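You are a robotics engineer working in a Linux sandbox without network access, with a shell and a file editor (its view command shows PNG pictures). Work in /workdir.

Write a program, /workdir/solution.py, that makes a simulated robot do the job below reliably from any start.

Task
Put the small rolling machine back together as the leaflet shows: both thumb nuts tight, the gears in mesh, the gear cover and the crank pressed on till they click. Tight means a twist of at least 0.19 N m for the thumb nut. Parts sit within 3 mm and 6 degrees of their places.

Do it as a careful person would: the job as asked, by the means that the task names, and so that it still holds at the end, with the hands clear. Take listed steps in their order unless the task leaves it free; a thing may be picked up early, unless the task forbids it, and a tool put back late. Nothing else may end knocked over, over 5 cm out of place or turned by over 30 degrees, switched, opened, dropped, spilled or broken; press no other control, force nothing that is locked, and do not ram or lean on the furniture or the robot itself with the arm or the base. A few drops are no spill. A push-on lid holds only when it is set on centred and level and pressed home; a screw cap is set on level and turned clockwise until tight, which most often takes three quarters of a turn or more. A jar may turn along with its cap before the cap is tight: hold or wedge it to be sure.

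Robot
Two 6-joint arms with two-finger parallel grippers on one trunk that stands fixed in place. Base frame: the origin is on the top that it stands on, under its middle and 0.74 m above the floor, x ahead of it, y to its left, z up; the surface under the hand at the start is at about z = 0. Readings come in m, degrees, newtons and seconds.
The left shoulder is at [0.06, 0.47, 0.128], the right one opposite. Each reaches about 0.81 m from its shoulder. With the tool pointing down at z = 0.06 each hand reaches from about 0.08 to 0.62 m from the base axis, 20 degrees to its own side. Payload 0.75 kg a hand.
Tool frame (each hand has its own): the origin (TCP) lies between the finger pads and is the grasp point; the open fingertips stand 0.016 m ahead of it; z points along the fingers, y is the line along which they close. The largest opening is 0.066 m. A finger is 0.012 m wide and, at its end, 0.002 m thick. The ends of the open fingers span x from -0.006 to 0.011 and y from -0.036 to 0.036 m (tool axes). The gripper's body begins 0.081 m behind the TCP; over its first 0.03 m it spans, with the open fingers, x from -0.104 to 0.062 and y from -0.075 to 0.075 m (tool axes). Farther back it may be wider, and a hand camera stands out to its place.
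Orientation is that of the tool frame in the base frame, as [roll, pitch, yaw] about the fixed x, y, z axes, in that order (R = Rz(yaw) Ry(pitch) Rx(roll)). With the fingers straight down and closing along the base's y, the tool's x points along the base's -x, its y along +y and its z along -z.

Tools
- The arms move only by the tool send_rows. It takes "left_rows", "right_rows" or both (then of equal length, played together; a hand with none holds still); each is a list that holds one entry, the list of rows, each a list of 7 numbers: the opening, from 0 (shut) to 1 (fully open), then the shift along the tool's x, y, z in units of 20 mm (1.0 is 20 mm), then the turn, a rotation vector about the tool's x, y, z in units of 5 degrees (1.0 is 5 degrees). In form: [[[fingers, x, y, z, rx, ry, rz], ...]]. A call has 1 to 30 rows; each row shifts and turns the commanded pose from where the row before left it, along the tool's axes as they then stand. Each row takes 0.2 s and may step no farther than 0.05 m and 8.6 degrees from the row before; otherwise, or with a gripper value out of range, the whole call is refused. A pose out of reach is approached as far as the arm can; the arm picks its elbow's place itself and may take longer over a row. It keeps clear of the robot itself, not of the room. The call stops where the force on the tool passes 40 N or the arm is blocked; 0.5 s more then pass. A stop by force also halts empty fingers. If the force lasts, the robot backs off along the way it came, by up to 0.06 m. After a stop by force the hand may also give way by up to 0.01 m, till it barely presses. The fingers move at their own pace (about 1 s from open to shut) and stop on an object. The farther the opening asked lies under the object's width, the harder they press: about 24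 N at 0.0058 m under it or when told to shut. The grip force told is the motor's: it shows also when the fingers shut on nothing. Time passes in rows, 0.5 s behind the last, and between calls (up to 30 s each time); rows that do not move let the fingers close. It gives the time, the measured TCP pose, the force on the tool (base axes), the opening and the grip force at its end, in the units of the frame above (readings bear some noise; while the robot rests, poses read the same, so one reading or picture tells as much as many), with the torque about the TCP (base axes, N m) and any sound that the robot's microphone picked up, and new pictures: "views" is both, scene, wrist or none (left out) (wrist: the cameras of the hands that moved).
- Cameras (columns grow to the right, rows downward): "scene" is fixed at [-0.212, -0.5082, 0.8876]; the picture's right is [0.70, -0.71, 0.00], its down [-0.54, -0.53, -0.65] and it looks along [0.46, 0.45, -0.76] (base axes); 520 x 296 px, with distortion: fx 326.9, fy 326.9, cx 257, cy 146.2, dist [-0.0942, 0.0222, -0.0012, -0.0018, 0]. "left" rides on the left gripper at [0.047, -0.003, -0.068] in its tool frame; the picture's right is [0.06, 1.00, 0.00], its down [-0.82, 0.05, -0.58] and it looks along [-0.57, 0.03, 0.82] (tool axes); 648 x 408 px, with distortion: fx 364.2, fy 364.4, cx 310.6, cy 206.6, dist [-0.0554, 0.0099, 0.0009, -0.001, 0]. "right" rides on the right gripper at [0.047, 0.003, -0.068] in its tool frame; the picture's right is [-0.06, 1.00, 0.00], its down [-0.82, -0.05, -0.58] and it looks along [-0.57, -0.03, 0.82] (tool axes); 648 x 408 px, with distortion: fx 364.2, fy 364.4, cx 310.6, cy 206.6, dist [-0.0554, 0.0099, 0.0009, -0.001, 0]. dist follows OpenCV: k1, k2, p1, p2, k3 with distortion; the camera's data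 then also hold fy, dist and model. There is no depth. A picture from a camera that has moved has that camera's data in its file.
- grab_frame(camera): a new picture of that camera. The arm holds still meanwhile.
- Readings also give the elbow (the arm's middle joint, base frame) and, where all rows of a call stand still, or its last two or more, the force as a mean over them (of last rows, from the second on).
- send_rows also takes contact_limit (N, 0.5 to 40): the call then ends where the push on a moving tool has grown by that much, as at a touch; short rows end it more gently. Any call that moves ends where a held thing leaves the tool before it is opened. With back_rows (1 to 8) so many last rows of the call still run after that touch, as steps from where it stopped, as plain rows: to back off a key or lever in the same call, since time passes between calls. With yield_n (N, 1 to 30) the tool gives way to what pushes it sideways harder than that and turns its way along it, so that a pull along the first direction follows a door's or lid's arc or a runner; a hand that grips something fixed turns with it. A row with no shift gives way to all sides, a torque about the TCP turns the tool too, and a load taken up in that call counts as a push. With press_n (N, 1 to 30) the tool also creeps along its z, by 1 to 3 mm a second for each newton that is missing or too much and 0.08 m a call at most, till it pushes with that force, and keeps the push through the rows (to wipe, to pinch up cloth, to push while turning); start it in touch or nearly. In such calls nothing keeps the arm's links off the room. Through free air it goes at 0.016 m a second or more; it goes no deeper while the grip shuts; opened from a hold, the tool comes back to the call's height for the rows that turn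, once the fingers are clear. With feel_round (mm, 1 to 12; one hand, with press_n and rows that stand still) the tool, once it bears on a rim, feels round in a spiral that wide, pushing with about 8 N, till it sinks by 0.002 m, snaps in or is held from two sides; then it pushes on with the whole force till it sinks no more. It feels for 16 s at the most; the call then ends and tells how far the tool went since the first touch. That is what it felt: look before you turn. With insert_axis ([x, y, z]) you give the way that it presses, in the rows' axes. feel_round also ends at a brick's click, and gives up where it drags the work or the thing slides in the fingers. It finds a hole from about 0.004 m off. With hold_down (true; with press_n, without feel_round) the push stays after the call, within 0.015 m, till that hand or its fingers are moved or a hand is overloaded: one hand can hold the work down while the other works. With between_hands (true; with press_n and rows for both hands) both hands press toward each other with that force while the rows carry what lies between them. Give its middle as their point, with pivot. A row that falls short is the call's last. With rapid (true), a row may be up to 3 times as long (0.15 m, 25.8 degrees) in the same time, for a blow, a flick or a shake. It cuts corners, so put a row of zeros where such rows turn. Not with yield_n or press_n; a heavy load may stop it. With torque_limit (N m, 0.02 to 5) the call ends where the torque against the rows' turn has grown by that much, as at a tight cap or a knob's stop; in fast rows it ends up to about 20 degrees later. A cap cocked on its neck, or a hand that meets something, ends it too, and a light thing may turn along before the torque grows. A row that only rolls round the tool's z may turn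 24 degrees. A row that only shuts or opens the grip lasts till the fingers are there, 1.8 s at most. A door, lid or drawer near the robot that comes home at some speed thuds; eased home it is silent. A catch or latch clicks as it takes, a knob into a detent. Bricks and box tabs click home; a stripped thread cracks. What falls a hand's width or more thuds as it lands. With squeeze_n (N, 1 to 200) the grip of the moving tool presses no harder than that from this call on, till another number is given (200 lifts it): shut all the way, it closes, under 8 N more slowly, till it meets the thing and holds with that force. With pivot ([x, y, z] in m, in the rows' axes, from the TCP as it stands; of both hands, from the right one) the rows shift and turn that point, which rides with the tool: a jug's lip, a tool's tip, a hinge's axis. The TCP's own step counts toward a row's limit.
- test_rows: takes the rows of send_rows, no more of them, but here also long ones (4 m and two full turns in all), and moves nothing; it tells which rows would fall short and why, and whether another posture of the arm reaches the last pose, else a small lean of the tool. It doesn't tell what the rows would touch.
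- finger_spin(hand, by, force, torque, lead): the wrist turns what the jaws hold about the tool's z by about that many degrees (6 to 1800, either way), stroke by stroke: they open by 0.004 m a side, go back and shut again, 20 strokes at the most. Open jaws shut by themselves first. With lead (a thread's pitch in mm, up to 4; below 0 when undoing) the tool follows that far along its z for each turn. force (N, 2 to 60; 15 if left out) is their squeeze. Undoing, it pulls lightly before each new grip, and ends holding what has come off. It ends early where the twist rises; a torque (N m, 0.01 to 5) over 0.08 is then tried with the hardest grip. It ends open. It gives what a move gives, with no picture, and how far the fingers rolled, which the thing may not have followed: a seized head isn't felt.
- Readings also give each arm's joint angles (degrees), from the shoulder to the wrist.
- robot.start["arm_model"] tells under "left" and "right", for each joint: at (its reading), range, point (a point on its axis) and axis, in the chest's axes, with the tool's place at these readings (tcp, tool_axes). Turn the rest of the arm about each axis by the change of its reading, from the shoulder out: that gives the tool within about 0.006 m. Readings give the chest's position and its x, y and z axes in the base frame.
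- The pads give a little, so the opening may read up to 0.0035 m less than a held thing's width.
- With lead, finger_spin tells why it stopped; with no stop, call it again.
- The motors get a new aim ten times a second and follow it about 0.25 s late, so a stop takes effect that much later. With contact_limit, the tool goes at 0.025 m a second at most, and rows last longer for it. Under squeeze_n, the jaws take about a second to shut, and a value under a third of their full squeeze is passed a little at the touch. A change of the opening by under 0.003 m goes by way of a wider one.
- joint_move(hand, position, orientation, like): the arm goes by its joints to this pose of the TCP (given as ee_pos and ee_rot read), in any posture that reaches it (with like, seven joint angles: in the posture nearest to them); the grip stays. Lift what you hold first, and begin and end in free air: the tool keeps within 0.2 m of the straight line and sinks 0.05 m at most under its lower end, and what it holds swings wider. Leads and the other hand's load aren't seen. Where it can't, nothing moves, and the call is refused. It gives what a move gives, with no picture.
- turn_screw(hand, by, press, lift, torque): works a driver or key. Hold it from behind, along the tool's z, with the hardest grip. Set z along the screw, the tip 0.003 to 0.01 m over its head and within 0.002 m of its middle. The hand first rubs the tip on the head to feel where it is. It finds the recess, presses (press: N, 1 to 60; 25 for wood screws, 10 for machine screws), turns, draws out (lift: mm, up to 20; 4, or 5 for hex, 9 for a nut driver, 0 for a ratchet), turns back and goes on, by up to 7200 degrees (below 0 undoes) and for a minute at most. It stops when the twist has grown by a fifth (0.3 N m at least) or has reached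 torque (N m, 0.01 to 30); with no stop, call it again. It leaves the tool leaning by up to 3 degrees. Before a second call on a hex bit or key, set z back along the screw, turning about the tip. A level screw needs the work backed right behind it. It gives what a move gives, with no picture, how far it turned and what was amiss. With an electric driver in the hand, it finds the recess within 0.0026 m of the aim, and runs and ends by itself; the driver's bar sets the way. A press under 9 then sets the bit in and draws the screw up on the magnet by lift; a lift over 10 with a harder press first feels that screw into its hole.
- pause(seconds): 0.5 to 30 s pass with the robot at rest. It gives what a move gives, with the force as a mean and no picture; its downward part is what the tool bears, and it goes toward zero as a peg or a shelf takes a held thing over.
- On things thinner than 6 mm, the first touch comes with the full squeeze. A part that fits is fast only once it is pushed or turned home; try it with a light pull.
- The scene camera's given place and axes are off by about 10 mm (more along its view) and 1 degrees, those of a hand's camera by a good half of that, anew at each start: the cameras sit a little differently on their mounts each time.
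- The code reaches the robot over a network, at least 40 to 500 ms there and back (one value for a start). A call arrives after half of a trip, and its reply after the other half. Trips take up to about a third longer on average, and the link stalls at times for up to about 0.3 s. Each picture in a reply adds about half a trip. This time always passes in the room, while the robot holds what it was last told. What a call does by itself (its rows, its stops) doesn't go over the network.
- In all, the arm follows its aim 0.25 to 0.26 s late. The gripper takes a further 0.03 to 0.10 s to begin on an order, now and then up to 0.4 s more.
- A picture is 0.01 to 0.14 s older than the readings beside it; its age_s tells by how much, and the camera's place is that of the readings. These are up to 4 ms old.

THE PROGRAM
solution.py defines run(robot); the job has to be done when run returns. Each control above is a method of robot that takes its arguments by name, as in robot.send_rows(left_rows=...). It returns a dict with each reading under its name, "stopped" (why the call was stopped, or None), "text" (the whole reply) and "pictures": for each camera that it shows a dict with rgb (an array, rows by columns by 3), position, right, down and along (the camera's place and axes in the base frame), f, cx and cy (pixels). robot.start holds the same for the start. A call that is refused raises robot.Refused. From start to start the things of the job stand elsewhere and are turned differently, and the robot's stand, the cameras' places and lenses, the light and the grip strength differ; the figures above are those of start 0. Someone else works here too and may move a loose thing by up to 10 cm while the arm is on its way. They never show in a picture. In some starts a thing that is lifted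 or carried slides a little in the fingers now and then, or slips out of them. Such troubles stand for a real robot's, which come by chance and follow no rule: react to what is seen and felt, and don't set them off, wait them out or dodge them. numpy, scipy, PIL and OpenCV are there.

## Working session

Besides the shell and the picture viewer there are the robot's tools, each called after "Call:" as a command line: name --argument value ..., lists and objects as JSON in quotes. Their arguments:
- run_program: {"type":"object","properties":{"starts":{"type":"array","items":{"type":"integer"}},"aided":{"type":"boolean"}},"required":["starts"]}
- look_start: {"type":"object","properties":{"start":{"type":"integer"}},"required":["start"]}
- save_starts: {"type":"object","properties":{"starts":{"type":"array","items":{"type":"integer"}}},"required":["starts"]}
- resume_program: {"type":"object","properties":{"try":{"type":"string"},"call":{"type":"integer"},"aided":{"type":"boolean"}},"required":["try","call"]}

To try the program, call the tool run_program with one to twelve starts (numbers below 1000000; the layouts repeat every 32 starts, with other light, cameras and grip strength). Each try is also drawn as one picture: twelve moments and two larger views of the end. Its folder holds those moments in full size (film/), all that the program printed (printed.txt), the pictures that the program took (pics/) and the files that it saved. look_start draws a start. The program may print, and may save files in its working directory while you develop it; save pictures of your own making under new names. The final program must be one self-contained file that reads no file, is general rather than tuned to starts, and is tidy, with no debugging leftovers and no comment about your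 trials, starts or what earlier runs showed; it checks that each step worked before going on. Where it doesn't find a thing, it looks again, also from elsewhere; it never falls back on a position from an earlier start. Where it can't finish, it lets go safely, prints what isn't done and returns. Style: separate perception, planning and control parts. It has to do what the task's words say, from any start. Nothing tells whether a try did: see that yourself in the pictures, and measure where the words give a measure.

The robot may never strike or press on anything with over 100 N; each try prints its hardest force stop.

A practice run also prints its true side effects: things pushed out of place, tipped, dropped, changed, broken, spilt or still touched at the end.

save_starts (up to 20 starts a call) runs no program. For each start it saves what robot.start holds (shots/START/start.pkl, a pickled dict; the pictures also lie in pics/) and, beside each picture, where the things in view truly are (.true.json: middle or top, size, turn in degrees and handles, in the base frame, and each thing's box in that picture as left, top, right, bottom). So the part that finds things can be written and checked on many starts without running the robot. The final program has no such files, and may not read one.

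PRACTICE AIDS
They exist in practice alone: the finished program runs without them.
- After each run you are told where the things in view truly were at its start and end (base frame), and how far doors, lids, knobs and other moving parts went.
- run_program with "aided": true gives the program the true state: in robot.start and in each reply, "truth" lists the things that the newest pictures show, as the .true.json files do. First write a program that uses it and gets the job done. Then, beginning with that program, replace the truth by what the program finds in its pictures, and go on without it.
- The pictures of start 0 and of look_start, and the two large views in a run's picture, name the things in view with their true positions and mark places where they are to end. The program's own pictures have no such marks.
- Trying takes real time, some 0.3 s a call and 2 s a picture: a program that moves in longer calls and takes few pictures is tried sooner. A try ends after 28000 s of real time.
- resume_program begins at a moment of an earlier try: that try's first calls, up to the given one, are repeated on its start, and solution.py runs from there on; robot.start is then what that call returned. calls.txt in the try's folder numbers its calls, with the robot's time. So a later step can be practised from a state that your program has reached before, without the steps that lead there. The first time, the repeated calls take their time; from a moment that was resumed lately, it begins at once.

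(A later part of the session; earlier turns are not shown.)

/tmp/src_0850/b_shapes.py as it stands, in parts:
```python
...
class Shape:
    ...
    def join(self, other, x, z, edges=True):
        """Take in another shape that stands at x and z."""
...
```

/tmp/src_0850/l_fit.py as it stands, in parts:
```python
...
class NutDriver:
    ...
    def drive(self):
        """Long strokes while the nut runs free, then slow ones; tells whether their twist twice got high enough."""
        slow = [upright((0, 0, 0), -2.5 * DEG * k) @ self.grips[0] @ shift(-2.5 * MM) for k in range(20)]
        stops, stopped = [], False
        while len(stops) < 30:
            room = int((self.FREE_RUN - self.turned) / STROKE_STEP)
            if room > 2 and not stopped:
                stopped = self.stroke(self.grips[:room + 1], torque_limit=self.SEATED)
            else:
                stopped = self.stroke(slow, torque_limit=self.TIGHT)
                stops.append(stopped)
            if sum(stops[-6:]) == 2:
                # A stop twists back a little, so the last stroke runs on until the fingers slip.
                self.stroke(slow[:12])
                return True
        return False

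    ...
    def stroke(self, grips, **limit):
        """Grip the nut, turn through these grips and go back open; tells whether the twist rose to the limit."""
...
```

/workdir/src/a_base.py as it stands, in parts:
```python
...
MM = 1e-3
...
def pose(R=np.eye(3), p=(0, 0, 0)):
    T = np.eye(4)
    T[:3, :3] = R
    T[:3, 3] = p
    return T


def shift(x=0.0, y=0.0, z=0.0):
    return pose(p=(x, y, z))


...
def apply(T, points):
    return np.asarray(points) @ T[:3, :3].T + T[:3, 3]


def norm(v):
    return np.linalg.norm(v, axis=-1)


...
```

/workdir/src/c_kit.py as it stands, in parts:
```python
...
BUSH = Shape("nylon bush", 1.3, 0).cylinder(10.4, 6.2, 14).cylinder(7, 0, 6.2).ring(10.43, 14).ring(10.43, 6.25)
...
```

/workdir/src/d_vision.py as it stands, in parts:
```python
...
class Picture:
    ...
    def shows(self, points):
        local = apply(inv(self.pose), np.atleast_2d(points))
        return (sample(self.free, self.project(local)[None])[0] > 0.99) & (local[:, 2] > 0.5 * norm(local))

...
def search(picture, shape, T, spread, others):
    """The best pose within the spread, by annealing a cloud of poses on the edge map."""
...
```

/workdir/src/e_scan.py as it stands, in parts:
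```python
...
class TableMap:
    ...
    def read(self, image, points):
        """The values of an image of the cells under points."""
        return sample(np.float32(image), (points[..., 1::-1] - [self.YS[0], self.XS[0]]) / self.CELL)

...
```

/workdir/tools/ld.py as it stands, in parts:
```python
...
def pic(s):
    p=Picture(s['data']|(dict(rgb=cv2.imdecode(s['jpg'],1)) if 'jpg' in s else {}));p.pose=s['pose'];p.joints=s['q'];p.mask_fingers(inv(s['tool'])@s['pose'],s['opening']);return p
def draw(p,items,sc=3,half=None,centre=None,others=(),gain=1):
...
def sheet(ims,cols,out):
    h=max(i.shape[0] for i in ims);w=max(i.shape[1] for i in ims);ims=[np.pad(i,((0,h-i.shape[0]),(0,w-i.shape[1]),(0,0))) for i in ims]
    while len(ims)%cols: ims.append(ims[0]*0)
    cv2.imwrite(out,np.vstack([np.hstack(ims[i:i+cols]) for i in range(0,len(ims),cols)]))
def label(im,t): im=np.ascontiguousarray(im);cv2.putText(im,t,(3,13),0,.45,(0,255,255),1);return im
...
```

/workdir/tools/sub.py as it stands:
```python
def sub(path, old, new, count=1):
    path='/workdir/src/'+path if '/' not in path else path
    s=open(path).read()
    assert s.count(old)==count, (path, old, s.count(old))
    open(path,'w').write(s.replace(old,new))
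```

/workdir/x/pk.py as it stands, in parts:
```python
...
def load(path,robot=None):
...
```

View /workdir/runs/056_start47/film.png

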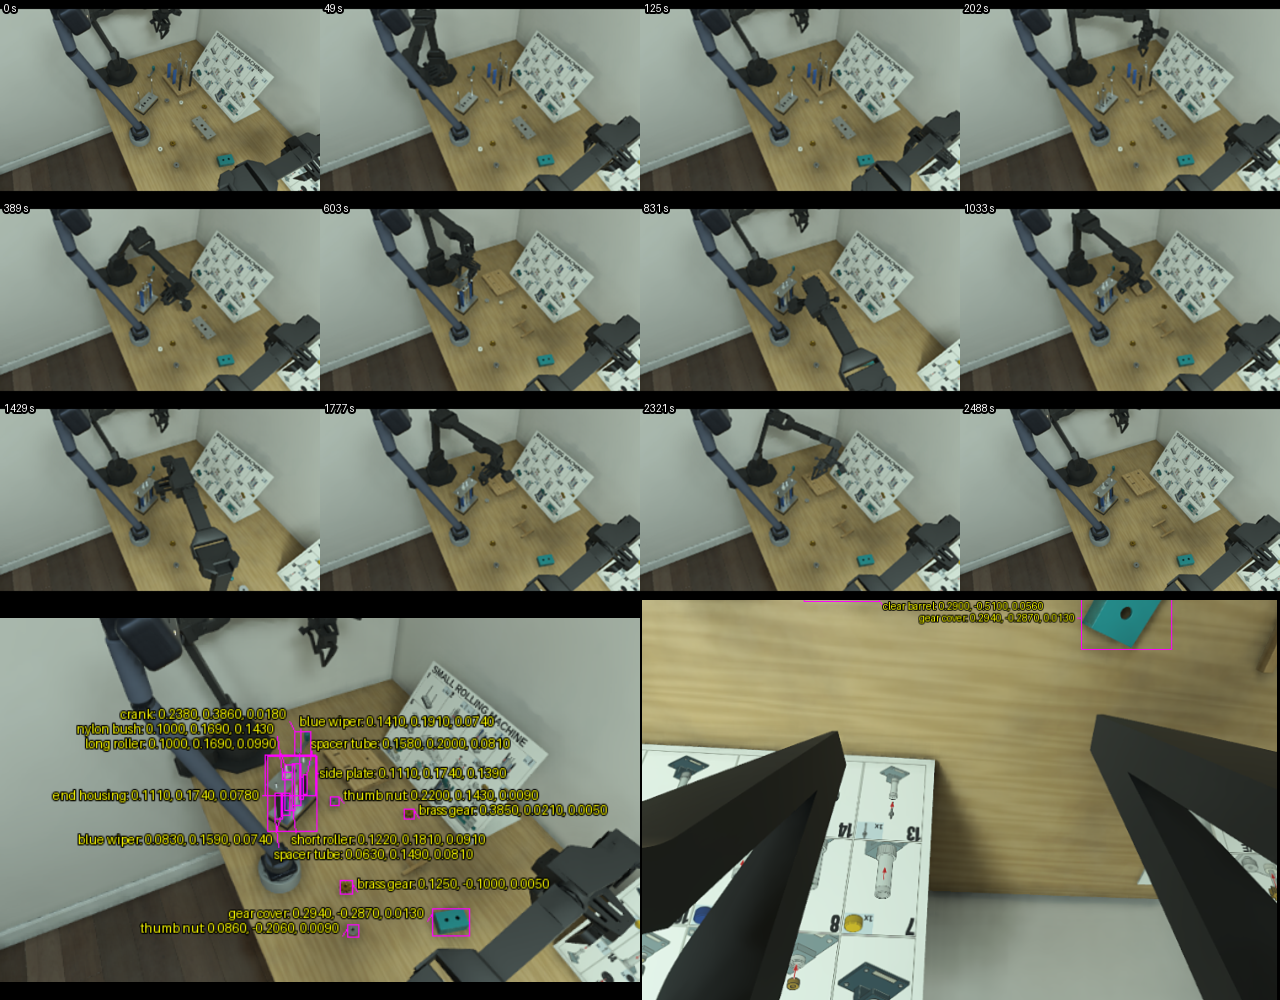

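```bash
cd /workdir; python - <<'EOF'
exec(open('/workdir/tools/ld.py').read())
S=pickle.load(open('/workdir/runs/056_start47/shots.pkl','rb'))
T=shift(0.026,-0.026,0);ims=[]
c=[(norm(pic(s).pose[:3,3]-T[:3,3]),s['i']) for s in S[81:] if pic(s).shows(apply(T,7*MM*Z))[0]]
print(sorted(c)[:12])
for _,i in sorted(c)[:6]:
    p=pic(S[i]);ims.append(label(draw(p,[(BUSH,T)],sc=2,half=90),str(i)))
sheet(ims,3,'v/a.png')
EOF
```

```text
[(np.float64(0.22516085037238562), 84), (np.float64(0.23961637992200013), 140), (np.float64(0.24687418307265), 319), (np.float64(0.24728345835482196), 138), (np.float64(0.24730696235654184), 130), (np.float64(0.24906257662200126), 322), (np.float64(0.24986845563912022), 242), (np.float64(0.2501809603402988), 143), (np.float64(0.25290380611900115), 90), (np.float64(0.25560468132913217), 317), (np.float64(0.26097541875793245), 100), (np.float64(0.26171802908006403), 178)]
```

View /workdir/v/a.png

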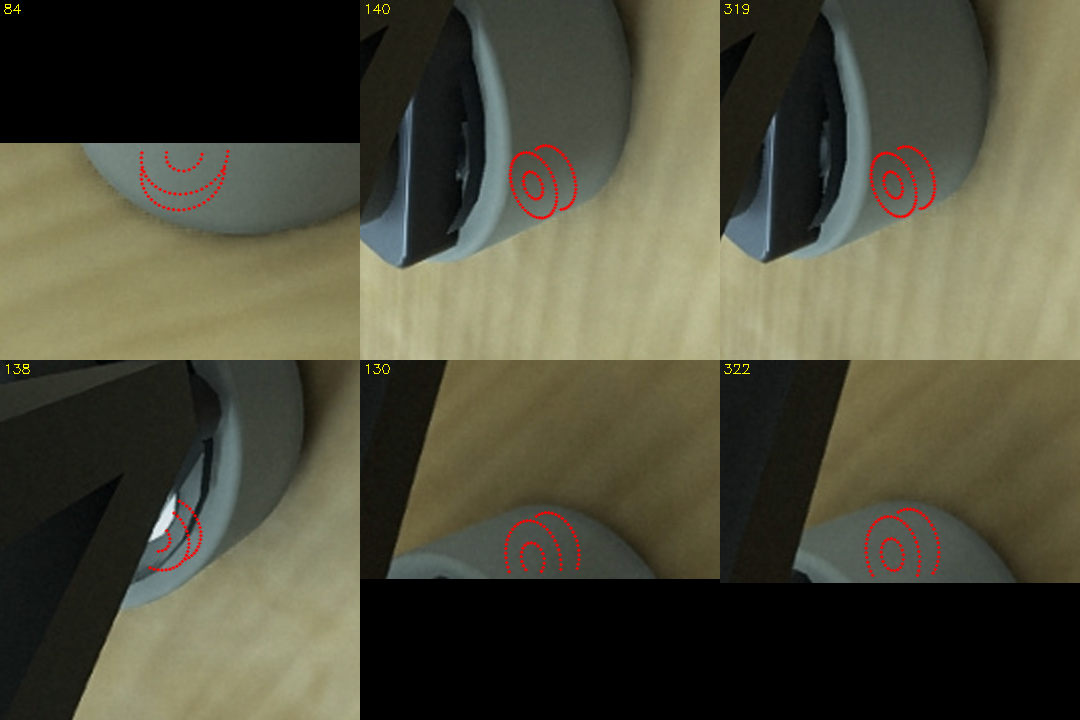

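```bash
cd /workdir; for s in 51 66; do echo == $s; awk '/STATE step 7/{f=1} /STATE step 8/{f=0} f' runs/056_start$s/log.txt | grep "pick\|PECK\|seat\|CHECK\|see_load" | cut -c1-130 | head -34; done; echo == 41;  awk '/STATE step 14/{f=1} /STATE step 15/{f=0} f' runs/056_start41/log.txt | grep -v "trk\|loc\|hover" | cut -c1-170 | head -40
```

```text
== 51
391 pick left nylon bush tilt 12 lean 1 [-0.48  0.52  0.45 -0.13 -0.07 -0.59] open 0.0192 23.1 [ 0.7 -1.7 -0.1]
393    trk 80 see_load nylon bush 0.78 68 [ 0.1 -0.  -0.5  0.   0.2  0. ]
395    trk 81 see_load nylon bush 0.73 68 [-0.1  0.   0.4  0.  -0.  -0. ]
405    PECK 183 [  0.44   1.18 181.55   0.31  -0.28  -0.11] [ 0.2 -0.1  1. ]
413    PECK 142 [  1.32   1.92 141.27   0.45  -0.34   0.05] [ 2.2 -0.6  3.9]
415    trk 82 see_load nylon bush 0.89 37 [ 0.   0.1 -0.2  0.   0.  -0. ]
418    PECK 142 [  1.64   1.07 141.66   0.32  -0.41  -0.08] [-0.2 -0.3  1.2]
421    trk 83 see_load nylon bush 0.86 41 [ 0.   0.1 -0.3  0.  -0.1 -0. ]
425    PECK 142 [  1.42   1.54 140.96   0.24  -0.57   1.03] [ 1.2 -0.7  4.4]
427    trk 84 see_load nylon bush 0.85 38 [ 0.1 -0.  -0.  -0.  -0.1  0. ]
431    PECK 142 [  1.1    1.09 141.45   0.05  -0.3   -0.98] [0.7 1.2 1.1]
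434    trk 85 see_load nylon bush 0.72 41 [-0.  -0.  -0.1 -0.  -0.1  0. ]
436    PECK 142 [  0.86   1.22 141.24   0.17  -0.34  -0.22] [ 0.3 -0.6  4.6]
438    trk 86 see_load nylon bush 0.67 42 [ 0.1 -0.  -0.1 -0.  -0.1  0. ]
442    PECK 142 [  1.36   1.13 140.65   0.17  -0.36   0.01] [ 1.6 -0.5  2.4]
445    trk 87 see_load nylon bush 0.85 38 [ 0.1 -0.  -0.2  0.  -0.1  0. ]
447    PECK 142 [  0.75   3.06 140.75   0.55  -0.26  -0.01] [ 0.2 -0.2  4.2]
450    trk 88 see_load nylon bush 0.67 41 [ 0.   0.   0.   0.  -0.1 -0. ]
454    PECK 142 [  0.49   0.87 140.92   0.28  -0.36   0.97] [ 1.3 -1.3  0.3]
457    trk 89 see_load nylon bush 0.74 45 [ 0.   0.   0.2  0.  -0.1 -0. ]
461    PECK 142 [  1.47   2.21 141.3    0.31  -0.26  -0.86] [ 0.  -0.5  4. ]
463    trk 90 see_load nylon bush 0.78 39 [-0.  -0.   0.1  0.  -0.   0. ]
465    PECK 142 [  0.88   2.03 142.56   0.18  -0.57  -0.12] [ 0.4 -1.   1.4]
468    trk 91 see_load nylon bush 0.72 40 [ 0.   0.   0.1  0.  -0.  -0. ]
472    PECK 142 [  2.08   0.4  140.94   0.19  -0.42  -0.13] [ 2.6 -1.3  3.4]
474    trk 92 see_load nylon bush 0.77 36 [-0.   0.  -0.1  0.  -0.1 -0. ]
478    PECK 142 [  2.15   1.59 140.79   0.18  -0.42  -0.09] [ 0.4 -0.6  4.1]
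481    trk 93 see_load nylon bush 0.7 43 [ 0.  -0.   0.1  0.  -0.   0. ]
484    PECK 142 [ -0.41   0.13 140.44   0.09  -0.28   0.89] [0.  0.  1.5]
486    seat 3 [  0.09   0.95 136.2    0.2   -0.41   0.  ] [ 0.8 -0.4  5.7]
492 CHECK nylon bush 0.90 [ 0.5   0.12 -0.24  0.12  0.71 -0.  ] 46
== 66
340 pick left nylon bush tilt 12 lean 0 [ 1.06 -0.61  0.43 -0.03  0.11  0.2 ] open 0.0191 21.6 [-1.   0.   1.8]
342    trk 73 see_load nylon bush 0.71 68 [-0.6  0.1 -0.7 -0.1  3.1  0. ]
344    trk 74 see_load nylon bush 0.78 68 [ 0.3 -0.   0.4  0.1 -2.9 -0. ]
349    PECK 183 [  2.34   0.02 183.05  -0.16  -0.45  -0.1 ] [ 0.4 -0.5  0.4]
357    PECK 142 [  2.56  -0.04 141.41  -0.02  -0.37  -0.04] [ 1.3 -1.7  1.3]
360    trk 75 see_load nylon bush 0.87 38 [ 0.  0. -0.  0.  0.  0.]
364    PECK 142 [  3.61   0.32 140.72   0.04  -0.38   0.  ] [ 1.9 -1.3  8.8]
367    trk 76 see_load nylon bush 0.91 37 [ 0.   0.  -0.2  0.   0.   0. ]
371    PECK 142 [  3.16  -0.03 140.61   0.02  -0.68   1.13] [ 0.  -0.9  4.5]
374    trk 77 see_load nylon bush 0.82 37 [ 0. -0. -0. -0.  0. -0.]
378    PECK 142 [  3.13   0.44 140.43   0.03  -0.51  -0.86] [-0.6 -0.5  8.3]
381    trk 78 see_load nylon bush 0.86 37 [-0. -0.  0.  0.  0. -0.]
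385    PECK 142 [  1.66  -0.4  140.66   0.08  -0.31   0.  ] [ 0.5 -0.9  3.6]
388    trk 79 see_load nylon bush 0.8 40 [ 0.   0.  -0.1  0.  -0.   0. ]
392    PECK 142 [  3.1   -0.56 141.67  -0.06  -0.5    0.17] [0.3 0.1 0.6]
395    trk 80 see_load nylon bush 0.9 37 [-0.   0.   0.1  0.   0.   0. ]
399    PECK 142 [  2.79   1.24 141.29   0.04  -0.41   0.06] [ 0.7 -0.9  1. ]
402    trk 81 see_load nylon bush 0.8 41 [ 0. -0. -0. -0.  0. -0.]
406    PECK 142 [  2.1   -1.49 140.61  -0.04  -0.62   1.  ] [ 0.9 -0.7  1.9]
409    trk 82 see_load nylon bush 0.85 37 [ 0.   0.  -0.1  0.   0.   0. ]
411    PECK 142 [  3.57  -0.16 140.24   0.03  -0.3   -1.11] [ 0.9 -2.9  3. ]
414    trk 83 see_load nylon bush 0.65 37 [-0.   0.   0.1  0.   0.   0. ]
418    PECK 142 [  1.61   1.14 140.36   0.16  -0.31   0.14] [ 0.7 -1.8  2.8]
421    trk 84 see_load nylon bush 0.73 44 [-0. -0. -0.  0. -0. -0.]
425    PECK 142 [  2.33  -1.23 140.38   0.07  -0.3    0.04] [ 0.6 -1.9  3.8]
428    trk 85 see_load nylon bush 0.75 38 [-0. -0.  0.  0.  0. -0.]
432    PECK 142 [  2.71   1.12 140.68  -0.02  -0.43   0.22] [ 1.4 -1.   5.4]
435    trk 86 see_load nylon bush 0.8 42 [ 0.1  0.  -0.1  0.  -0.   0. ]
439    PECK 142 [  1.23  -0.03 140.74   0.11  -0.4    1.28] [ 0.4 -1.4  0.8]
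442    trk 87 see_load nylon bush 0.76 38 [-0.1  0.   0.3  0.  -0.   0. ]
446    PECK 142 [  4.09   0.1  140.66  -0.    -0.55  -0.88] [0.5 0.3 1. ]
449    trk 88 see_load nylon bush 0.82 41 [-0.   0.   0.1  0.  -0.1  0. ]
453    PECK 142 [  0.92   1.06 138.35   0.07  -0.28   0.2 ] [-0.1 -2.   0.8]
455    seat 3 [  1.59   0.96 135.64  -0.04  -0.5   -0.03] [ 0.9 -0.6  6.7]
== 41
912 plans crank ['0.7', 'inf']
923 pick left crank tilt 0 lean 1 [-0.3   0.46  1.12 -0.03 -0.05  0.21] open 0.0163 32.9 [ 1.  -2.1  0.7]
925 inspection [0. 0. 0.] cost 0.73
933    PECK 183 [  0.79  -0.36 178.66  -0.04  -0.13  -0.04] [-0.1 -1.8  0. ]
934    on [  1.47  -0.33 177.51  -0.03  -0.33  -0.12] [-0.7 -0.9 -0.5]
935    on [  0.8   -0.25 174.1   -0.02  -0.34  -0.17] [-0.5 -2.5  0.4]
936    on [  1.04   0.18 172.13  -0.02  -0.44  -0.14] [-0.2 -0.4  0.5]
937    # send_rows heard: snap
937    seat 3 [  1.74  -0.51 168.57  -0.02  -0.64  -0.18] [1.  2.4 8.5]
938    # send_rows heard: pop
943 CHECK crank 0.75 [ 0.12 -0.45  1.87  0.8   1.02  0.75] 161
943 plans crank ['1.6', '5.6']
953 pick left crank tilt 2 lean 2 [-0.31  0.61 -1.02 -0.1  -0.34 -0.02] open 0.0168 33.1 [ 0.3 -2.5 -0.7]
954    # send_rows heard: pop
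955 inspection [0. 0. 0.] cost 0.68
962    PECK 183 [  0.1    0.21 180.36   0.11   0.03  -0.05] [ 1.3 -1.1  0.5]
963    on [  0.16   0.34 177.58   0.12  -0.08  -0.11] [ 1.  -2.   0.1]
964    on [ -0.01  -0.06 174.18   0.12  -0.07  -0.07] [0.7 0.8 0.5]
965    on [ -0.16   0.26 172.2    0.12  -0.17  -0.03] [ 0.3 -0.3  2. ]
966    # send_rows heard: snap
966    seat 3 [  1.59   0.51 170.03   0.31  -0.88  -0.06] [-0.3  0.7 11.8]
972 CHECK crank 0.76 [ 0.22 -0.35  1.79  0.67  0.62  0.67] 160
```

```bash
cd /workdir; for s in 41 51 66; do echo == $s; awk '/STATE step 9/{f=1} /STATE step 10/{f=0} f' runs/056_start$s/log.txt | grep " stroke [-0-9]\|pick" | cut -c1-170 | tail -n +1 | awk 'NR==1 || NR>7'; done
```

```text
== 41
482 pick left thumb nut tilt 0 lean 0 [-0.04 -0.88 -0.19 -0.17  0.12  0.21] open 0.0232 32.9 [ 0.2 -0.2  4.9]
553   stroke 180 {'torque_limit': 0.15}  [-0.01 -0.21  0.06] [-0.5  0.3  1.2] 0.0228
561   stroke 180 {'torque_limit': 0.15}  [ 0.06 -0.11  0.04] [-0.6  2.3  2. ] 0.0228
566   stroke 180 {'torque_limit': 0.15}  [ 0.   -0.2   0.04] [-0.7 -0.1  2.8] 0.0228
573   stroke 180 {'torque_limit': 0.15}  [-0.03 -0.24  0.05] [-0.1 -0.9  0.3] 0.0228
580   stroke 180 {'torque_limit': 0.15}  [-0.04 -0.19  0.08] [-0.4  0.2 -1.8] 0.0228
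589   stroke 91 {'torque_limit': 0.15}  [-0.09 -0.07  0.08] [-0.4  1.  -0.7] 0.0228
595   stroke 47 {'torque_limit': 0.22}  [-0.15 -0.12  0.04] [-0.3  3.1  0.4] 0.0238
601   stroke 48 {'torque_limit': 0.22}  [-0.02 -0.02  0.03] [-1.5  6.   0.4] 0.0232
606   stroke 47 {'torque_limit': 0.22}  [-0.15 -0.13  0.06] [-1.2  3.1  0.3] 0.0229
613   stroke 47 {'torque_limit': 0.22}  [-0.28 -0.17  0.04] [-1.1  2.2  0.4] 0.0238
618   stroke 47 {'torque_limit': 0.22}  [-0.06 -0.1   0.03] [-1.7  4.2 -0.1] 0.0237
624   stroke 47 {'torque_limit': 0.22}  [-0.08 -0.1   0.05] [-2.   4.1  0.1] 0.0229
630   stroke 38 {'torque_limit': 0.22} stopped in row 16 (left hand): the torque grew by  [ 0.07 -0.04 -0.11] [ 0.3 -0.9  3.3] 0.0229
642   stroke 3 {'torque_limit': 0.22} stopped in row 3 (left hand): the torque grew by t [ 0.09 -0.04 -0.22] [-1.1 -0.4  2.8] 0.0229
647   stroke 27 {}  [-0.14 -0.16  0.37] [-1.   4.3 -0.4] 0.0236
== 51
551 pick left thumb nut tilt 1 lean 1 [-0.    0.53 -0.06 -0.06  0.14 -0.2 ] open 0.0237 23.1 [ 1.6 -1.8  0.3]
636   stroke 180 {'torque_limit': 0.15}  [-0.07 -0.03  0.01] [ 2.5 -1.2 -0.3] 0.024
643   stroke 47 {'torque_limit': 0.22}  [-0.01  0.08  0.07] [ 0.3 -1.1  0.3] 0.024
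651   stroke 48 {'torque_limit': 0.22}  [-0.01  0.06  0.05] [-0.9 -0.7 -2. ] 0.0231
659   stroke 46 {'torque_limit': 0.22}  [-0.08  0.1   0.04] [-2.6  0.3 -1.2] 0.0231
664   stroke 33 {'torque_limit': 0.22} stopped in row 15 (left hand): the torque grew by  [ 0.01 -0.1  -0.1 ] [0.3 0.8 0.9] 0.0231
678   stroke 37 {'torque_limit': 0.22} stopped in row 16 (left hand): the torque grew by  [ 0.01 -0.06 -0.06] [-0.3  0.1 -0.3] 0.0231
684   stroke 27 {}  [ 0.09 -0.04  0.03] [-2.3  0.5 -4.4] 0.0237
== 66
501 pick right thumb nut tilt -9 lean 0 [-0.11 -0.17  0.12  0.18  0.16  0.26] open 0.0241 21.6 [ 0.1 -0.8  4.6]
609   stroke 315 {'torque_limit': 0.15}  [ 0.09 -0.1   0.07] [ 0.  -3.6 -0.2] 0.0238
618   stroke 180 {'torque_limit': 0.15}  [ 0.01 -0.07  0.07] [ 1.8 -2.6 -2.1] 0.0238
625   stroke 47 {'torque_limit': 0.22}  [-0.13 -0.07  0.04] [-2.3  1.7  0.3] 0.0238
631   stroke 47 {'torque_limit': 0.22}  [-0.15 -0.05  0.15] [-0.8  1.4 -0.7] 0.0241
638   stroke 47 {'torque_limit': 0.22}  [-0.02 -0.07  0.03] [-1.3  3.5 -2.6] 0.0234
644   stroke 19 {'torque_limit': 0.22} stopped in row 9 (left hand): the torque grew by t [-0.08  0.   -0.11] [ 0.1  0.7 -0.6] 0.023
652   stroke 20 {'torque_limit': 0.22} stopped in row 9 (left hand): the torque grew by t [-0.09 -0.01 -0.13] [-0.7  0.7  0. ] 0.023
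657   stroke 26 {}  [-0.02 -0.04  0.27] [-1.8  1.7 -0.1] 0.0234
```

```bash
cd /workdir; cat > tools/nuts.py <<'EOF'
# true turn of the nut (relative to the housing) after each late stroke
import pickle,glob,re,sys,numpy as np
for d in sorted(glob.glob('/workdir/runs/%s*'%sys.argv[1])):
    S=pickle.load(open(d+'/shots.pkl','rb'));L=open(d+'/log.txt').read()
    for k in (9,10):
        m=re.search(r'STATE step %d .*?(\d+) STATE'%k,L,re.S)
        if not m: continue
        st=[(int(a),int(b),'grew' in c,float(re.findall(r'\[(.*?)\]',c)[0].split()[2])) for a,b,c in re.findall(r'(\d+) +stroke (-?\d+) (.*)',m[0])]
        if not st: continue
        grip=re.findall(r'pick.*open \S+ (\S+)',m[0])[-1]
        def yaw(n):
            for s in S:
                if s['n']>n:
                    h=[t for t in s['truth'] if t['name']=='end housing' and 'centre' in t];u=[t for t in s['truth'] if t['name']=='thumb nut' and 'centre' in t and t['centre'][2]>.1]
                    if h and u:
                        a=np.radians(h[0]['yaw']);w=np.array(h[0]['centre'][:2])+(.054 if k==9 else -.054)*np.array([np.cos(a),np.sin(a)])
                        u=[t for t in u if np.hypot(*(t['centre'][:2]-w))<.01]
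                        if u: return u[0]['yaw']-h[0]['yaw']
            return np.nan
        ys=[yaw(n) for n,*_ in st];ys.append(yaw(int(m[1])+60))
        out=['%d%s(%.2f)>%.0f'%(b,'!'*c,t,-((y1-y0+180)%360-180)) for (n,b,c,t),y0,y1 in zip(st[1:],ys,ys[1:])][-6:]
        print(d[-7:],k,grip,' '.join(out),'later %.0f'%-((ys[-1]-ys[-2]+180)%360-180))
EOF
python tools/nuts.py 056; python tools/nuts.py 055
```

```text
start34 9 33.1 180(0.06)>180 48(0.06)>46 47(0.14)>50 16!(-0.11)>6 22!(-0.04)>5 27(0.34)>4 later -0
start34 10 33.0 179(0.02)>-178 48(0.07)>49 47(0.06)>46 43!(-0.12)>30 12!(-0.07)>4 26(0.35)>8 later -0
start38 9 33.0 47(0.08)>47 47(0.02)>48 47(0.15)>39 18!(-0.07)>6 24!(-0.11)>5 27(0.35)>2 later 1
start38 10 32.6 47(0.05)>47 48(0.04)>47 47(0.08)>42 36!(-0.06)>16 3!(-0.17)>3 27(0.25)>9 later -0
start39 9 29.7 47(0.09)>48 47(0.06)>46 47(0.16)>39 30!(-0.05)>5 4!(-0.11)>4 27(0.10)>4 later -0
start39 10 29.7 180(0.10)>180 47(0.00)>47 47(0.07)>47 18!(-0.13)>17 20!(-0.19)>2 27(0.33)>4 later -0
start41 9 32.9 47(0.04)>46 47(0.03)>48 47(0.05)>47 38!(-0.11)>25 3!(-0.22)>1 27(0.37)>15 later 1
start41 10 32.7 180(0.07)>180 47(0.07)>46 47(0.07)>47 37!(-0.13)>37 2!(-0.25)>1 27(0.27)>9 later -0
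start49 9 22.0 47(0.10)>46 47(0.05)>46 47(0.15)>23 13!(-0.11)>1 14!(-0.18)>2 27(0.21)>5 later 1
start49 10 21.7 75(0.04)>74 47(0.04)>46 48(-0.02)>47 41!(-0.06)>42 3!(-0.19)>1 27(0.15)>5 later -0
start51 9 23.1 47(0.07)>47 48(0.05)>51 46(0.04)>39 33!(-0.10)>19 37!(-0.06)>3 27(0.03)>2 later -0
start51 10 23.6 47(0.03)>45 47(0.05)>47 47(0.14)>49 13!(-0.08)>1 12!(-0.09)>1 27(0.20)>3 later -0
start66 9 21.6 47(0.04)>45 47(0.15)>47 47(0.03)>20 19!(-0.11)>1 20!(-0.13)>-0 26(0.27)>2 later -0
start66 10 22.0 180(0.06)>179 47(0.03)>47 47(0.08)>40 43!(-0.13)>27 8!(-0.19)>-0 27(0.17)>6 later -0
start34 9 32.8 47(0.04)>47 47(0.04)>46 47(0.05)>47 37!(0.02)>38 4!(-0.15)>3 27(0.24)>13 later -0
start34 10 33.0 180(0.07)>-179 47(0.06)>47 47(0.02)>49 47!(-0.07)>36 12!(-0.19)>2 26(0.39)>10 later -0
start35 9 26.1 47(0.04)>48 47(0.05)>49 47(0.12)>38 14!(-0.12)>2 21!(0.11)>5 26(0.28)>3 later -0
start35 10 25.8 180(0.04)>180 47(0.07)>47 46(0.18)>48 17!(-0.10)>7 23!(-0.02)>4 26(0.31)>3 later -0
start37 9 33.3 47(0.05)>48 47(0.04)>45 47(0.07)>48 40!(-0.03)>41 5!(-0.12)>3 27(0.23)>9 later -0
start37 10 33.0 165(0.03)>168 47(0.04)>47 47(0.05)>49 41!(-0.14)>35 6!(-0.20)>2 27(0.37)>11 later -0
start66 9 21.9 47(0.07)>41 47(0.09)>45 47(0.19)>24 21!(-0.08)>8 21!(-0.07)>-0 27(0.26)>3 later -0
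start66 10 21.8 48(0.00)>39 48(0.07)>47 47(0.12)>45 9!(-0.12)>9 9!(-0.15)>-0 27(0.16)>3 later -0
start67 9 23.9 165(0.04)>166 48(0.07)>49 47(0.10)>47 40!(-0.09)>36 4!(-0.18)>-0 27(0.13)>6 later -0
start67 10 24.9 47(0.03)>46 47(0.05)>47 47(0.12)>25 21!(-0.19)>1 21!(-0.12)>-0 27(0.28)>3 later -0
start69 9 32.8 47(0.04)>47 47(0.10)>46 47(0.16)>33 14!(-0.22)>2 20!(-0.16)>5 27(0.33)>5 later 1
start69 10 32.7 47(0.06)>47 47(0.03)>47 47(0.07)>47 24!(-0.20)>24 15!(0.02)>4 26(0.35)>9 later -0
start82 9 26.6 47(0.07)>43 47(0.10)>47 47(0.12)>41 2!(-0.15)>3 3!(-0.14)>-0 27(0.18)>6 later -0
start82 10 25.6 48(0.10)>47 47(0.08)>47 47(0.09)>45 38!(-0.17)>25 4!(-0.12)>2 26(0.23)>8 later -0
start86 9 33.0 90(0.05)>87 48(0.01)>48 47(0.05)>48 29!(-0.22)>21 3!(-0.10)>4 27(0.30)>14 later -0
start86 10 33.1 180(0.06)>-179 47(0.09)>47 47(0.07)>47 42!(-0.08)>42 4!(-0.12)>5 27(0.32)>15 later -0
```

```bash
cd /workdir; cat > /tmp/ed.py <<'EOF'
exec(open('tools/sub.py').read())
sub('l_fit.py','self.stroke(slow[:12])','self.stroke(slow)')
EOF
python /tmp/ed.py; python tools/build.py; python tools/lint.py | grep -v "unused local" | cut -c1-200; grep -n "say(\|keep(\|#dev\|six(" solution.py | head; cp solution.py /tmp/final_A.py; ls runs | sed 's/.*start//' | sort -n | uniq | tr '\n' ' '; for r in 050 051 052 053 054 055 056; do ls -d runs/$r* | sed 's/.*start//' | awk '{printf "%d ", $1%32}'; echo; done
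```

```text
3096 lines
unused globals ['run']
3096 lines; over 120: []
0 1 2 3 4 5 6 7 8 9 10 11 12 13 14 15 16 17 18 19 20 21 22 23 24 25 26 27 28 29 30 31 32 33 34 35 36 37 38 39 40 41 42 43 44 45 46 47 48 49 50 51 54 65 66 67 68 69 70 80 82 83 86 15 25 26 27 28 29 30 31 
16 18 19 22 
1 10 12 19 22 3 5 7 
13 14 1 2 16 18 22 19 
1 2 1 2 3 4 5 6 
2 3 5 2 3 5 18 22 
2 6 7 9 15 17 19 2 
```

Call:
run_program --starts '[96,100,104,107,116,117,119,120]'

```text
start 96: the program ran to its end; ended at 3991 s after 2093 calls; force stops 1, the hardest at 41 N; side effects: none; picture: runs/057_start96/film.png
truly, at the start (base frame, m): end housing middle [0.145, 0.175, 0.078], turned 84.0 degrees; long roller middle [0.32, 0.36, 0.093], turned -96.0 degrees; short roller middle [0.314, 0.301, 0.085], turned -96.0 degrees; side plate middle [0.29, -0.109, 0.015], turned -80.0 degrees; blue wiper middle [0.25, 0.367, 0.066], turned -96.0 degrees; spacer tube middle [0.308, 0.241, 0.075], turned -96.0 degrees; nylon bush middle [0.212, 0.051, 0.007], turned -7.0 degrees; brass gear middle [0.234, 0.14, 0.005], turned -57.0 degrees; blue wiper middle [0.244, 0.307, 0.066], turned -96.0 degrees; spacer tube middle [0.238, 0.248, 0.075], turned -96.0 degrees; nylon bush middle [0.132, -0.183, 0.007], turned 45.0 degrees; brass gear middle [0.404, 0.074, 0.005], turned 48.0 degrees; thumb nut middle [0.283, 0.043, 0.009], turned -78.0 degrees; thumb nut middle [0.364, 0.006, 0.009], turned -44.0 degrees; gear cover middle [0.096, -0.286, 0.013], turned -27.0 degrees; crank middle [0.407, 0.241, 0.018], turned -120.0 degrees
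truly, at the end (base frame, m): end housing middle [0.153, 0.173, 0.078], turned 82.0 degrees; long roller middle [0.155, 0.186, 0.099], turned -128.0 degrees; short roller middle [0.151, 0.161, 0.091], turned -158.0 degrees; side plate middle [0.154, 0.173, 0.139], turned 82.0 degrees; blue wiper middle [0.149, 0.142, 0.074], turned -98.0 degrees; spacer tube middle [0.145, 0.12, 0.081], turned -138.0 degrees; thumb nut middle [0.145, 0.12, 0.15], turned -149.0 degrees; thumb nut middle [0.161, 0.226, 0.15], turned -133.0 degrees; gear cover middle [0.154, 0.173, 0.155], turned 81.0 degrees; crank middle [0.107, 0.32, 0.018], turned 0.0 degrees; clear barrel middle [0.29, -0.51, 0.056], turned -90.0 degrees; knurled head middle [0.28, -0.43, 0.011], turned -90.0 degrees; teal end cap middle [0.27, -0.365, 0.008], turned 90.0 degrees; pine parts block middle [0.277, 0.305, 0.02], turned -96.0 degrees; seal ring middle [0.19, -0.455, 0.004], turned -90.0 degrees; brass die middle [0.19, -0.52, 0.006], turned -90.0 degrees
Stopped: the crank does not sit in its place. Not fitted: crank.

start 100: the program ran to its end; ended at 1925 s after 914 calls; force stops 0; side effects: none; picture: runs/057_start100/film.png
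truly, at the start (base frame, m): end housing middle [0.235, 0.121, 0.078], turned 15.0 degrees; long roller middle [0.411, 0.357, 0.093], turned -97.0 degrees; short roller middle [0.403, 0.297, 0.085], turned -97.0 degrees; side plate middle [0.367, -0.053, 0.015], turned -90.0 degrees; blue wiper middle [0.341, 0.366, 0.066], turned -97.0 degrees; spacer tube middle [0.395, 0.238, 0.075], turned -97.0 degrees; brass gear middle [0.297, -0.235, 0.005], turned -161.0 degrees; blue wiper middle [0.334, 0.306, 0.066], turned -97.0 degrees; spacer tube middle [0.326, 0.247, 0.075], turned -97.0 degrees; nylon bush middle [0.264, 0.03, 0.007], turned -103.0 degrees; brass gear middle [0.236, -0.02, 0.005], turned -22.0 degrees; thumb nut middle [0.123, -0.302, 0.009], turned -95.0 degrees; thumb nut middle [0.417, -0.278, 0.009], turned 151.0 degrees; gear cover middle [0.272, -0.104, 0.013], turned 145.0 degrees; crank middle [0.395, 0.078, 0.018], turned 45.0 degrees; pine rest middle [0.367, -0.053, 0.006], turned -90.0 degrees
truly, at the end (base frame, m): end housing middle [0.233, 0.126, 0.078], turned 15.0 degrees; long roller middle [0.246, 0.129, 0.099], turned -91.0 degrees; short roller middle [0.221, 0.123, 0.091], turned -60.0 degrees; side plate middle [0.233, 0.127, 0.139], turned 15.0 degrees; blue wiper middle [0.264, 0.134, 0.074], turned 15.0 degrees; spacer tube middle [0.285, 0.14, 0.081], turned -45.0 degrees; blue wiper middle [0.202, 0.118, 0.074], turned -165.0 degrees; spacer tube middle [0.181, 0.112, 0.081], turned -45.0 degrees; thumb nut middle [0.181, 0.112, 0.15], turned -13.0 degrees; thumb nut middle [0.285, 0.14, 0.15], turned -151.0 degrees; gear cover middle [0.233, 0.127, 0.155], turned -165.0 degrees; crank middle [0.278, 0.138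, 0.187], turned 15.0 degrees; clear barrel middle [0.29, -0.51, 0.056], turned -90.0 degrees; knurled head middle [0.28, -0.43, 0.011], turned -90.0 degrees; teal end cap middle [0.27, -0.365, 0.008], turned 90.0 degrees; white piston middle [0.19, -0.39, 0.008], turned -90.0 degrees

start 104: the program ran to its end; ended at 1895 s after 887 calls; force stops 0; side effects: none; picture: runs/057_start104/film.png
truly, at the start (base frame, m): end housing middle [0.231, 0.139, 0.078], turned -173.0 degrees; long roller middle [0.273, 0.376, 0.093], turned -77.0 degrees; short roller middle [0.287, 0.318, 0.085], turned -77.0 degrees; side plate middle [0.358, -0.011, 0.015], turned -101.0 degrees; blue wiper middle [0.205, 0.36, 0.066], turned -77.0 degrees; spacer tube middle [0.3, 0.259, 0.075], turned -77.0 degrees; nylon bush middle [0.215, -0.286, 0.007], turned 72.0 degrees; brass gear middle [0.069, 0.052, 0.005], turned -169.0 degrees; blue wiper middle [0.219, 0.302, 0.066], turned -77.0 degrees; spacer tube middle [0.232, 0.243, 0.075], turned -77.0 degrees; nylon bush middle [0.23, -0.073, 0.007], turned -102.0 degrees; brass gear middle [0.415, -0.191, 0.005], turned -65.0 degrees; thumb nut middle [0.16, -0.119, 0.009], turned 3.0 degrees; thumb nut middle [0.276, 0.056, 0.009], turned 16.0 degrees; gear cover middle [0.259, -0.189, 0.013], turned -158.0 degrees; crank middle [0.378, 0.158, 0.018], turned -3.0 degrees
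truly, at the end (base frame, m): end housing middle [0.232, 0.141, 0.078], turned -174.0 degrees; long roller middle [0.219, 0.14, 0.099], turned -115.0 degrees; short roller middle [0.245, 0.143, 0.091], turned -40.0 degrees; side plate middle [0.232, 0.141, 0.139], turned 6.0 degrees; blue wiper middle [0.2, 0.137, 0.074], turned -174.0 degrees; spacer tube middle [0.286, 0.147, 0.081], turned -26.0 degrees; blue wiper middle [0.264, 0.144, 0.074], turned 6.0 degrees; spacer tube middle [0.179, 0.135, 0.081], turned -53.0 degrees; thumb nut middle [0.286, 0.147, 0.15], turned -18.0 degrees; thumb nut middle [0.179, 0.135, 0.15], turned -70.0 degrees; gear cover middle [0.232, 0.141, 0.155], turned -174.0 degrees; crank middle [0.186, 0.136, 0.187], turned -173.0 degrees; clear barrel middle [0.29, -0.51, 0.056], turned -90.0 degrees; knurled head middle [0.28, -0.43, 0.011], turned -90.0 degrees; teal end cap middle [0.27, -0.365, 0.008], turned 90.0 degrees; white piston middle [0.19, -0.39, 0.008], turned -90.0 degrees

start 107: the program ran to its end; ended at 1826 s after 1014 calls; force stops 0; side effects: none; picture: runs/057_start107/film.png
truly, at the start (base frame, m): end housing middle [0.389, 0.188, 0.078], turned -155.0 degrees; long roller middle [0.378, 0.443, 0.093], turned -69.0 degrees; short roller middle [0.399, 0.387, 0.085], turned -69.0 degrees; side plate middle [0.385, 0.001, 0.015], turned -86.0 degrees; blue wiper middle [0.313, 0.418, 0.066], turned -69.0 degrees; spacer tube middle [0.421, 0.331, 0.075], turned -69.0 degrees; nylon bush middle [0.193, 0.225, 0.007], turned 128.0 degrees; brass gear middle [0.513, -0.112, 0.005], turned -50.0 degrees; blue wiper middle [0.334, 0.362, 0.066], turned -69.0 degrees; spacer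 tube middle [0.355, 0.306, 0.075], turned -69.0 degrees; nylon bush middle [0.112, 0.026, 0.007], turned -137.0 degrees; brass gear middle [0.468, 0.058, 0.005], turned -172.0 degrees; thumb nut middle [0.288, -0.002, 0.009], turned 117.0 degrees; thumb nut middle [0.28, -0.236, 0.009], turned -158.0 degrees; gear cover middle [0.219, -0.088, 0.013], turned 151.0 degrees; crank middle [0.255, 0.066, 0.018], turned -39.0 degrees
truly, at the end (base frame, m): end housing middle [0.39, 0.19, 0.078], turned -154.0 degrees; long roller middle [0.377, 0.184, 0.099], turned -99.0 degrees; short roller middle [0.401, 0.196, 0.091], turned 18.0 degrees; side plate middle [0.389, 0.19, 0.139], turned -155.0 degrees; blue wiper middle [0.361, 0.176, 0.074], turned -154.0 degrees; spacer tube middle [0.341, 0.167, 0.081], turned 176.0 degrees; blue wiper middle [0.418, 0.204, 0.074], turned 26.0 degrees; spacer tube middle [0.438, 0.213, 0.081], turned -15.0 degrees; thumb nut middle [0.341, 0.167, 0.15], turned 165.0 degrees; thumb nut middle [0.438, 0.213, 0.15], turned 159.0 degrees; gear cover middle [0.389, 0.19, 0.155], turned -155.0 degrees; crank middle [0.347, 0.17, 0.187], turned -154.0 degrees; clear barrel middle [0.34, -0.46, 0.056], turned -90.0 degrees; knurled head middle [0.33, -0.38, 0.011], turned -90.0 degrees; pine parts block middle [0.363, 0.376, 0.02], turned -69.0 degrees; teal end cap middle [0.32, -0.315, 0.008], turned 90.0 degrees

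start 116: the program ran to its end; ended at 1798 s after 848 calls; force stops 0; side effects: none; picture: runs/057_start116/film.png
truly, at the start (base frame, m): end housing middle [0.251, 0.093, 0.078], turned 74.0 degrees; long roller middle [0.3, 0.366, 0.093], turned -100.0 degrees; short roller middle [0.289, 0.307, 0.085], turned -100.0 degrees; side plate middle [0.356, -0.09, 0.015], turned -87.0 degrees; blue wiper middle [0.231, 0.379, 0.066], turned -100.0 degrees; spacer tube middle [0.279, 0.248, 0.075], turned -100.0 degrees; nylon bush middle [0.102, 0.28, 0.007], turned 29.0 degrees; brass gear middle [0.352, 0.047, 0.005], turned -109.0 degrees; blue wiper middle [0.22, 0.32, 0.066], turned -100.0 degrees; spacer tube middle [0.21, 0.261, 0.075], turned -100.0 degrees; nylon bush middle [0.297, -0.168, 0.007], turned -75.0 degrees; brass gear middle [0.449, -0.208, 0.005], turned -58.0 degrees; thumb nut middle [0.194, -0.153, 0.009], turned 117.0 degrees; thumb nut middle [0.169, -0.337, 0.009], turned 39.0 degrees; gear cover middle [0.19, -0.253, 0.013], turned -152.0 degrees; crank middle [0.4, 0.442, 0.018], turned -165.0 degrees
truly, at the end (base frame, m): end housing middle [0.251, 0.095, 0.078], turned 79.0 degrees; long roller middle [0.254, 0.108, 0.099], turned -148.0 degrees; short roller middle [0.248, 0.083, 0.091], turned -176.0 degrees; side plate middle [0.251, 0.095, 0.139], turned 78.0 degrees; blue wiper middle [0.244, 0.064, 0.074], turned 79.0 degrees; spacer tube middle [0.24, 0.043, 0.081], turned -142.0 degrees; blue wiper middle [0.257, 0.127, 0.074], turned 79.0 degrees; spacer tube middle [0.262, 0.149, 0.081], turned -146.0 degrees; thumb nut middle [0.24, 0.042, 0.15], turned -142.0 degrees; gear cover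 middle [0.251, 0.095, 0.155], turned -102.0 degrees; crank middle [0.26, 0.141, 0.187], turned 78.0 degrees; clear barrel middle [0.29, -0.51, 0.056], turned -90.0 degrees; knurled head middle [0.28, -0.43, 0.011], turned -90.0 degrees; teal end cap middle [0.27, -0.365, 0.008], turned 90.0 degrees; pine parts block middle [0.253, 0.315, 0.02], turned -100.0 degrees; brass die middle [0.19, -0.52, 0.006], turned -90.0 degrees

start 117: the program ran to its end; ended at 1657 s after 899 calls; force stops 0; side effects: none; picture: runs/057_start117/film.png
truly, at the start (base frame, m): end housing middle [0.255, 0.031, 0.078], turned -78.0 degrees; long roller middle [0.299, 0.337, 0.093], turned -91.0 degrees; short roller middle [0.298, 0.277, 0.085], turned -91.0 degrees; side plate middle [0.388, -0.044, 0.015], turned -71.0 degrees; blue wiper middle [0.23, 0.338, 0.066], turned -91.0 degrees; spacer tube middle [0.297, 0.217, 0.075], turned -91.0 degrees; brass gear middle [0.088, 0.113, 0.005], turned 82.0 degrees; blue wiper middle [0.228, 0.278, 0.066], turned -91.0 degrees; spacer tube middle [0.227, 0.218, 0.075], turned -91.0 degrees; brass gear middle [0.133, 0.014, 0.005], turned 68.0 degrees; thumb nut middle [0.307, -0.152, 0.009], turned -113.0 degrees; thumb nut middle [0.443, -0.188, 0.009], turned -58.0 degrees; gear cover middle [0.123, -0.217, 0.013], turned -137.0 degrees; crank middle [0.378, 0.3, 0.018], turned 106.0 degrees; pine rest middle [0.388, -0.044, 0.006], turned -71.0 degrees; rolling machine leaflet middle [0.571, 0.095, 0.133], turned -92.0 degrees
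truly, at the end (base frame, m): end housing middle [0.267, 0.029, 0.078], turned -85.0 degrees; long roller middle [0.268, 0.016, 0.099], turned -146.0 degrees; short roller middle [0.266, 0.042, 0.091], turned -147.0 degrees; side plate middle [0.267, 0.029, 0.139], turned -86.0 degrees; blue wiper middle [0.265, 0.061, 0.074], turned -85.0 degrees; spacer tube middle [0.263, 0.083, 0.081], turned -108.0 degrees; blue wiper middle [0.27, -0.003, 0.074], turned -85.0 degrees; spacer tube middle [0.271, -0.025, 0.081], turned -96.0 degrees; thumb nut middle [0.272, -0.025, 0.15], turned -136.0 degrees; thumb nut middle [0.263, 0.082, 0.15], turned -98.0 degrees; gear cover middle [0.267, 0.029, 0.155], turned -86.0 degrees; crank middle [0.271, -0.017, 0.187], turned -85.0 degrees; clear barrel middle [0.29, -0.51, 0.056], turned -90.0 degrees; knurled head middle [0.28, -0.43, 0.011], turned -90.0 degrees; teal end cap middle [0.27, -0.365, 0.008], turned 90.0 degrees; seal ring middle [0.19, -0.455, 0.004], turned -90.0 degrees

start 119: the program ran to its end; ended at 1868 s after 914 calls; force stops 0; side effects: none; picture: runs/057_start119/film.png
truly, at the start (base frame, m): end housing middle [0.268, 0.107, 0.078], turned -74.0 degrees; long roller middle [0.283, 0.366, 0.093], turned -82.0 degrees; short roller middle [0.291, 0.307, 0.085], turned -82.0 degrees; side plate middle [0.372, -0.055, 0.015], turned -84.0 degrees; blue wiper middle [0.213, 0.356, 0.066], turned -82.0 degrees; spacer tube middle [0.299, 0.247, 0.075], turned -82.0 degrees; brass gear middle [0.274, -0.032, 0.005], turned -21.0 degrees; blue wiper middle [0.222, 0.297, 0.066], turned -82.0 degrees; spacer tube middle [0.23, 0.237, 0.075], turned -82.0 degrees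; brass gear middle [0.426, -0.271, 0.005], turned 65.0 degrees; thumb nut middle [0.367, -0.216, 0.009], turned -178.0 degrees; thumb nut middle [0.214, -0.034, 0.009], turned 78.0 degrees; gear cover middle [0.239, -0.19, 0.013], turned -28.0 degrees; pine rest middle [0.372, -0.055, 0.006], turned -84.0 degrees; rolling machine leaflet middle [0.552, 0.045, 0.133], turned -89.0 degrees; pine parts block middle [0.256, 0.302, 0.02], turned -82.0 degrees
truly, at the end (base frame, m): end housing middle [0.268, 0.112, 0.078], turned -71.0 degrees; long roller middle [0.272, 0.099, 0.099], turned -102.0 degrees; short roller middle [0.264, 0.125, 0.091], turned -134.0 degrees; side plate middle [0.268, 0.112, 0.139], turned -72.0 degrees; blue wiper middle [0.258, 0.143, 0.074], turned -71.0 degrees; spacer tube middle [0.251, 0.164, 0.081], turned -103.0 degrees; blue wiper middle [0.278, 0.082, 0.074], turned -72.0 degrees; spacer tube middle [0.285, 0.061, 0.081], turned -83.0 degrees; thumb nut middle [0.251, 0.163, 0.15], turned 148.0 degrees; thumb nut middle [0.285, 0.061, 0.15], turned 52.0 degrees; gear cover middle [0.268, 0.112, 0.155], turned -72.0 degrees; crank middle [0.282, 0.068, 0.187], turned -72.0 degrees; clear barrel middle [0.29, -0.51, 0.056], turned -90.0 degrees; knurled head middle [0.28, -0.43, 0.011], turned -90.0 degrees; teal end cap middle [0.27, -0.365, 0.008], turned 90.0 degrees; white piston middle [0.19, -0.39, 0.008], turned -90.0 degrees

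start 120: the program ran to its end; ended at 1634 s after 833 calls; force stops 0; side effects: none; picture: runs/057_start120/film.png
truly, at the start (base frame, m): end housing middle [0.193, -0.032, 0.078], turned 66.0 degrees; long roller middle [0.348, 0.414, 0.093], turned -63.0 degrees; short roller middle [0.375, 0.36, 0.085], turned -63.0 degrees; side plate middle [0.329, -0.135, 0.015], turned -78.0 degrees; blue wiper middle [0.285, 0.382, 0.066], turned -63.0 degrees; spacer tube middle [0.402, 0.306, 0.075], turned -63.0 degrees; brass gear middle [0.319, 0.033, 0.005], turned -1.0 degrees; blue wiper middle [0.312, 0.329, 0.066], turned -63.0 degrees; spacer tube middle [0.339, 0.275, 0.075], turned -63.0 degrees; brass gear middle [0.415, 0.163, 0.005], turned 61.0 degrees; thumb nut middle [0.425, -0.225, 0.009], turned -125.0 degrees; thumb nut middle [0.221, -0.161, 0.009], turned -39.0 degrees; gear cover middle [0.164, -0.242, 0.013], turned 14.0 degrees; crank middle [0.309, 0.154, 0.018], turned -100.0 degrees; pine rest middle [0.329, -0.135, 0.006], turned -78.0 degrees; pine parts block middle [0.344, 0.344, 0.02], turned -63.0 degrees
truly, at the end (base frame, m): end housing middle [0.193, -0.031, 0.078], turned 66.0 degrees; long roller middle [0.198, -0.019, 0.099], turned -112.0 degrees; short roller middle [0.188, -0.042, 0.091], turned -159.0 degrees; side plate middle [0.193, -0.03, 0.139], turned -114.0 degrees; blue wiper middle [0.206, -0.001, 0.074], turned 66.0 degrees; spacer tube middle [0.215, 0.019, 0.081], turned -146.0 degrees; blue wiper middle [0.18, -0.06, 0.074], turned -114.0 degrees; spacer tube middle [0.171, -0.08, 0.081], turned 114.0 degrees; thumb nut middle [0.171, -0.08, 0.15], turned -101.0 degrees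; thumb nut middle [0.215, 0.019, 0.15], turned 28.0 degrees; gear cover middle [0.193, -0.03, 0.155], turned 66.0 degrees; crank middle [0.211, 0.011, 0.187], turned 67.0 degrees; clear barrel middle [0.29, -0.51, 0.056], turned -90.0 degrees; knurled head middle [0.28, -0.43, 0.011], turned -90.0 degrees; pine parts block middle [0.341, 0.346, 0.02], turned -64.0 degrees; white piston middle [0.19, -0.39, 0.008], turned -90.0 degrees
```

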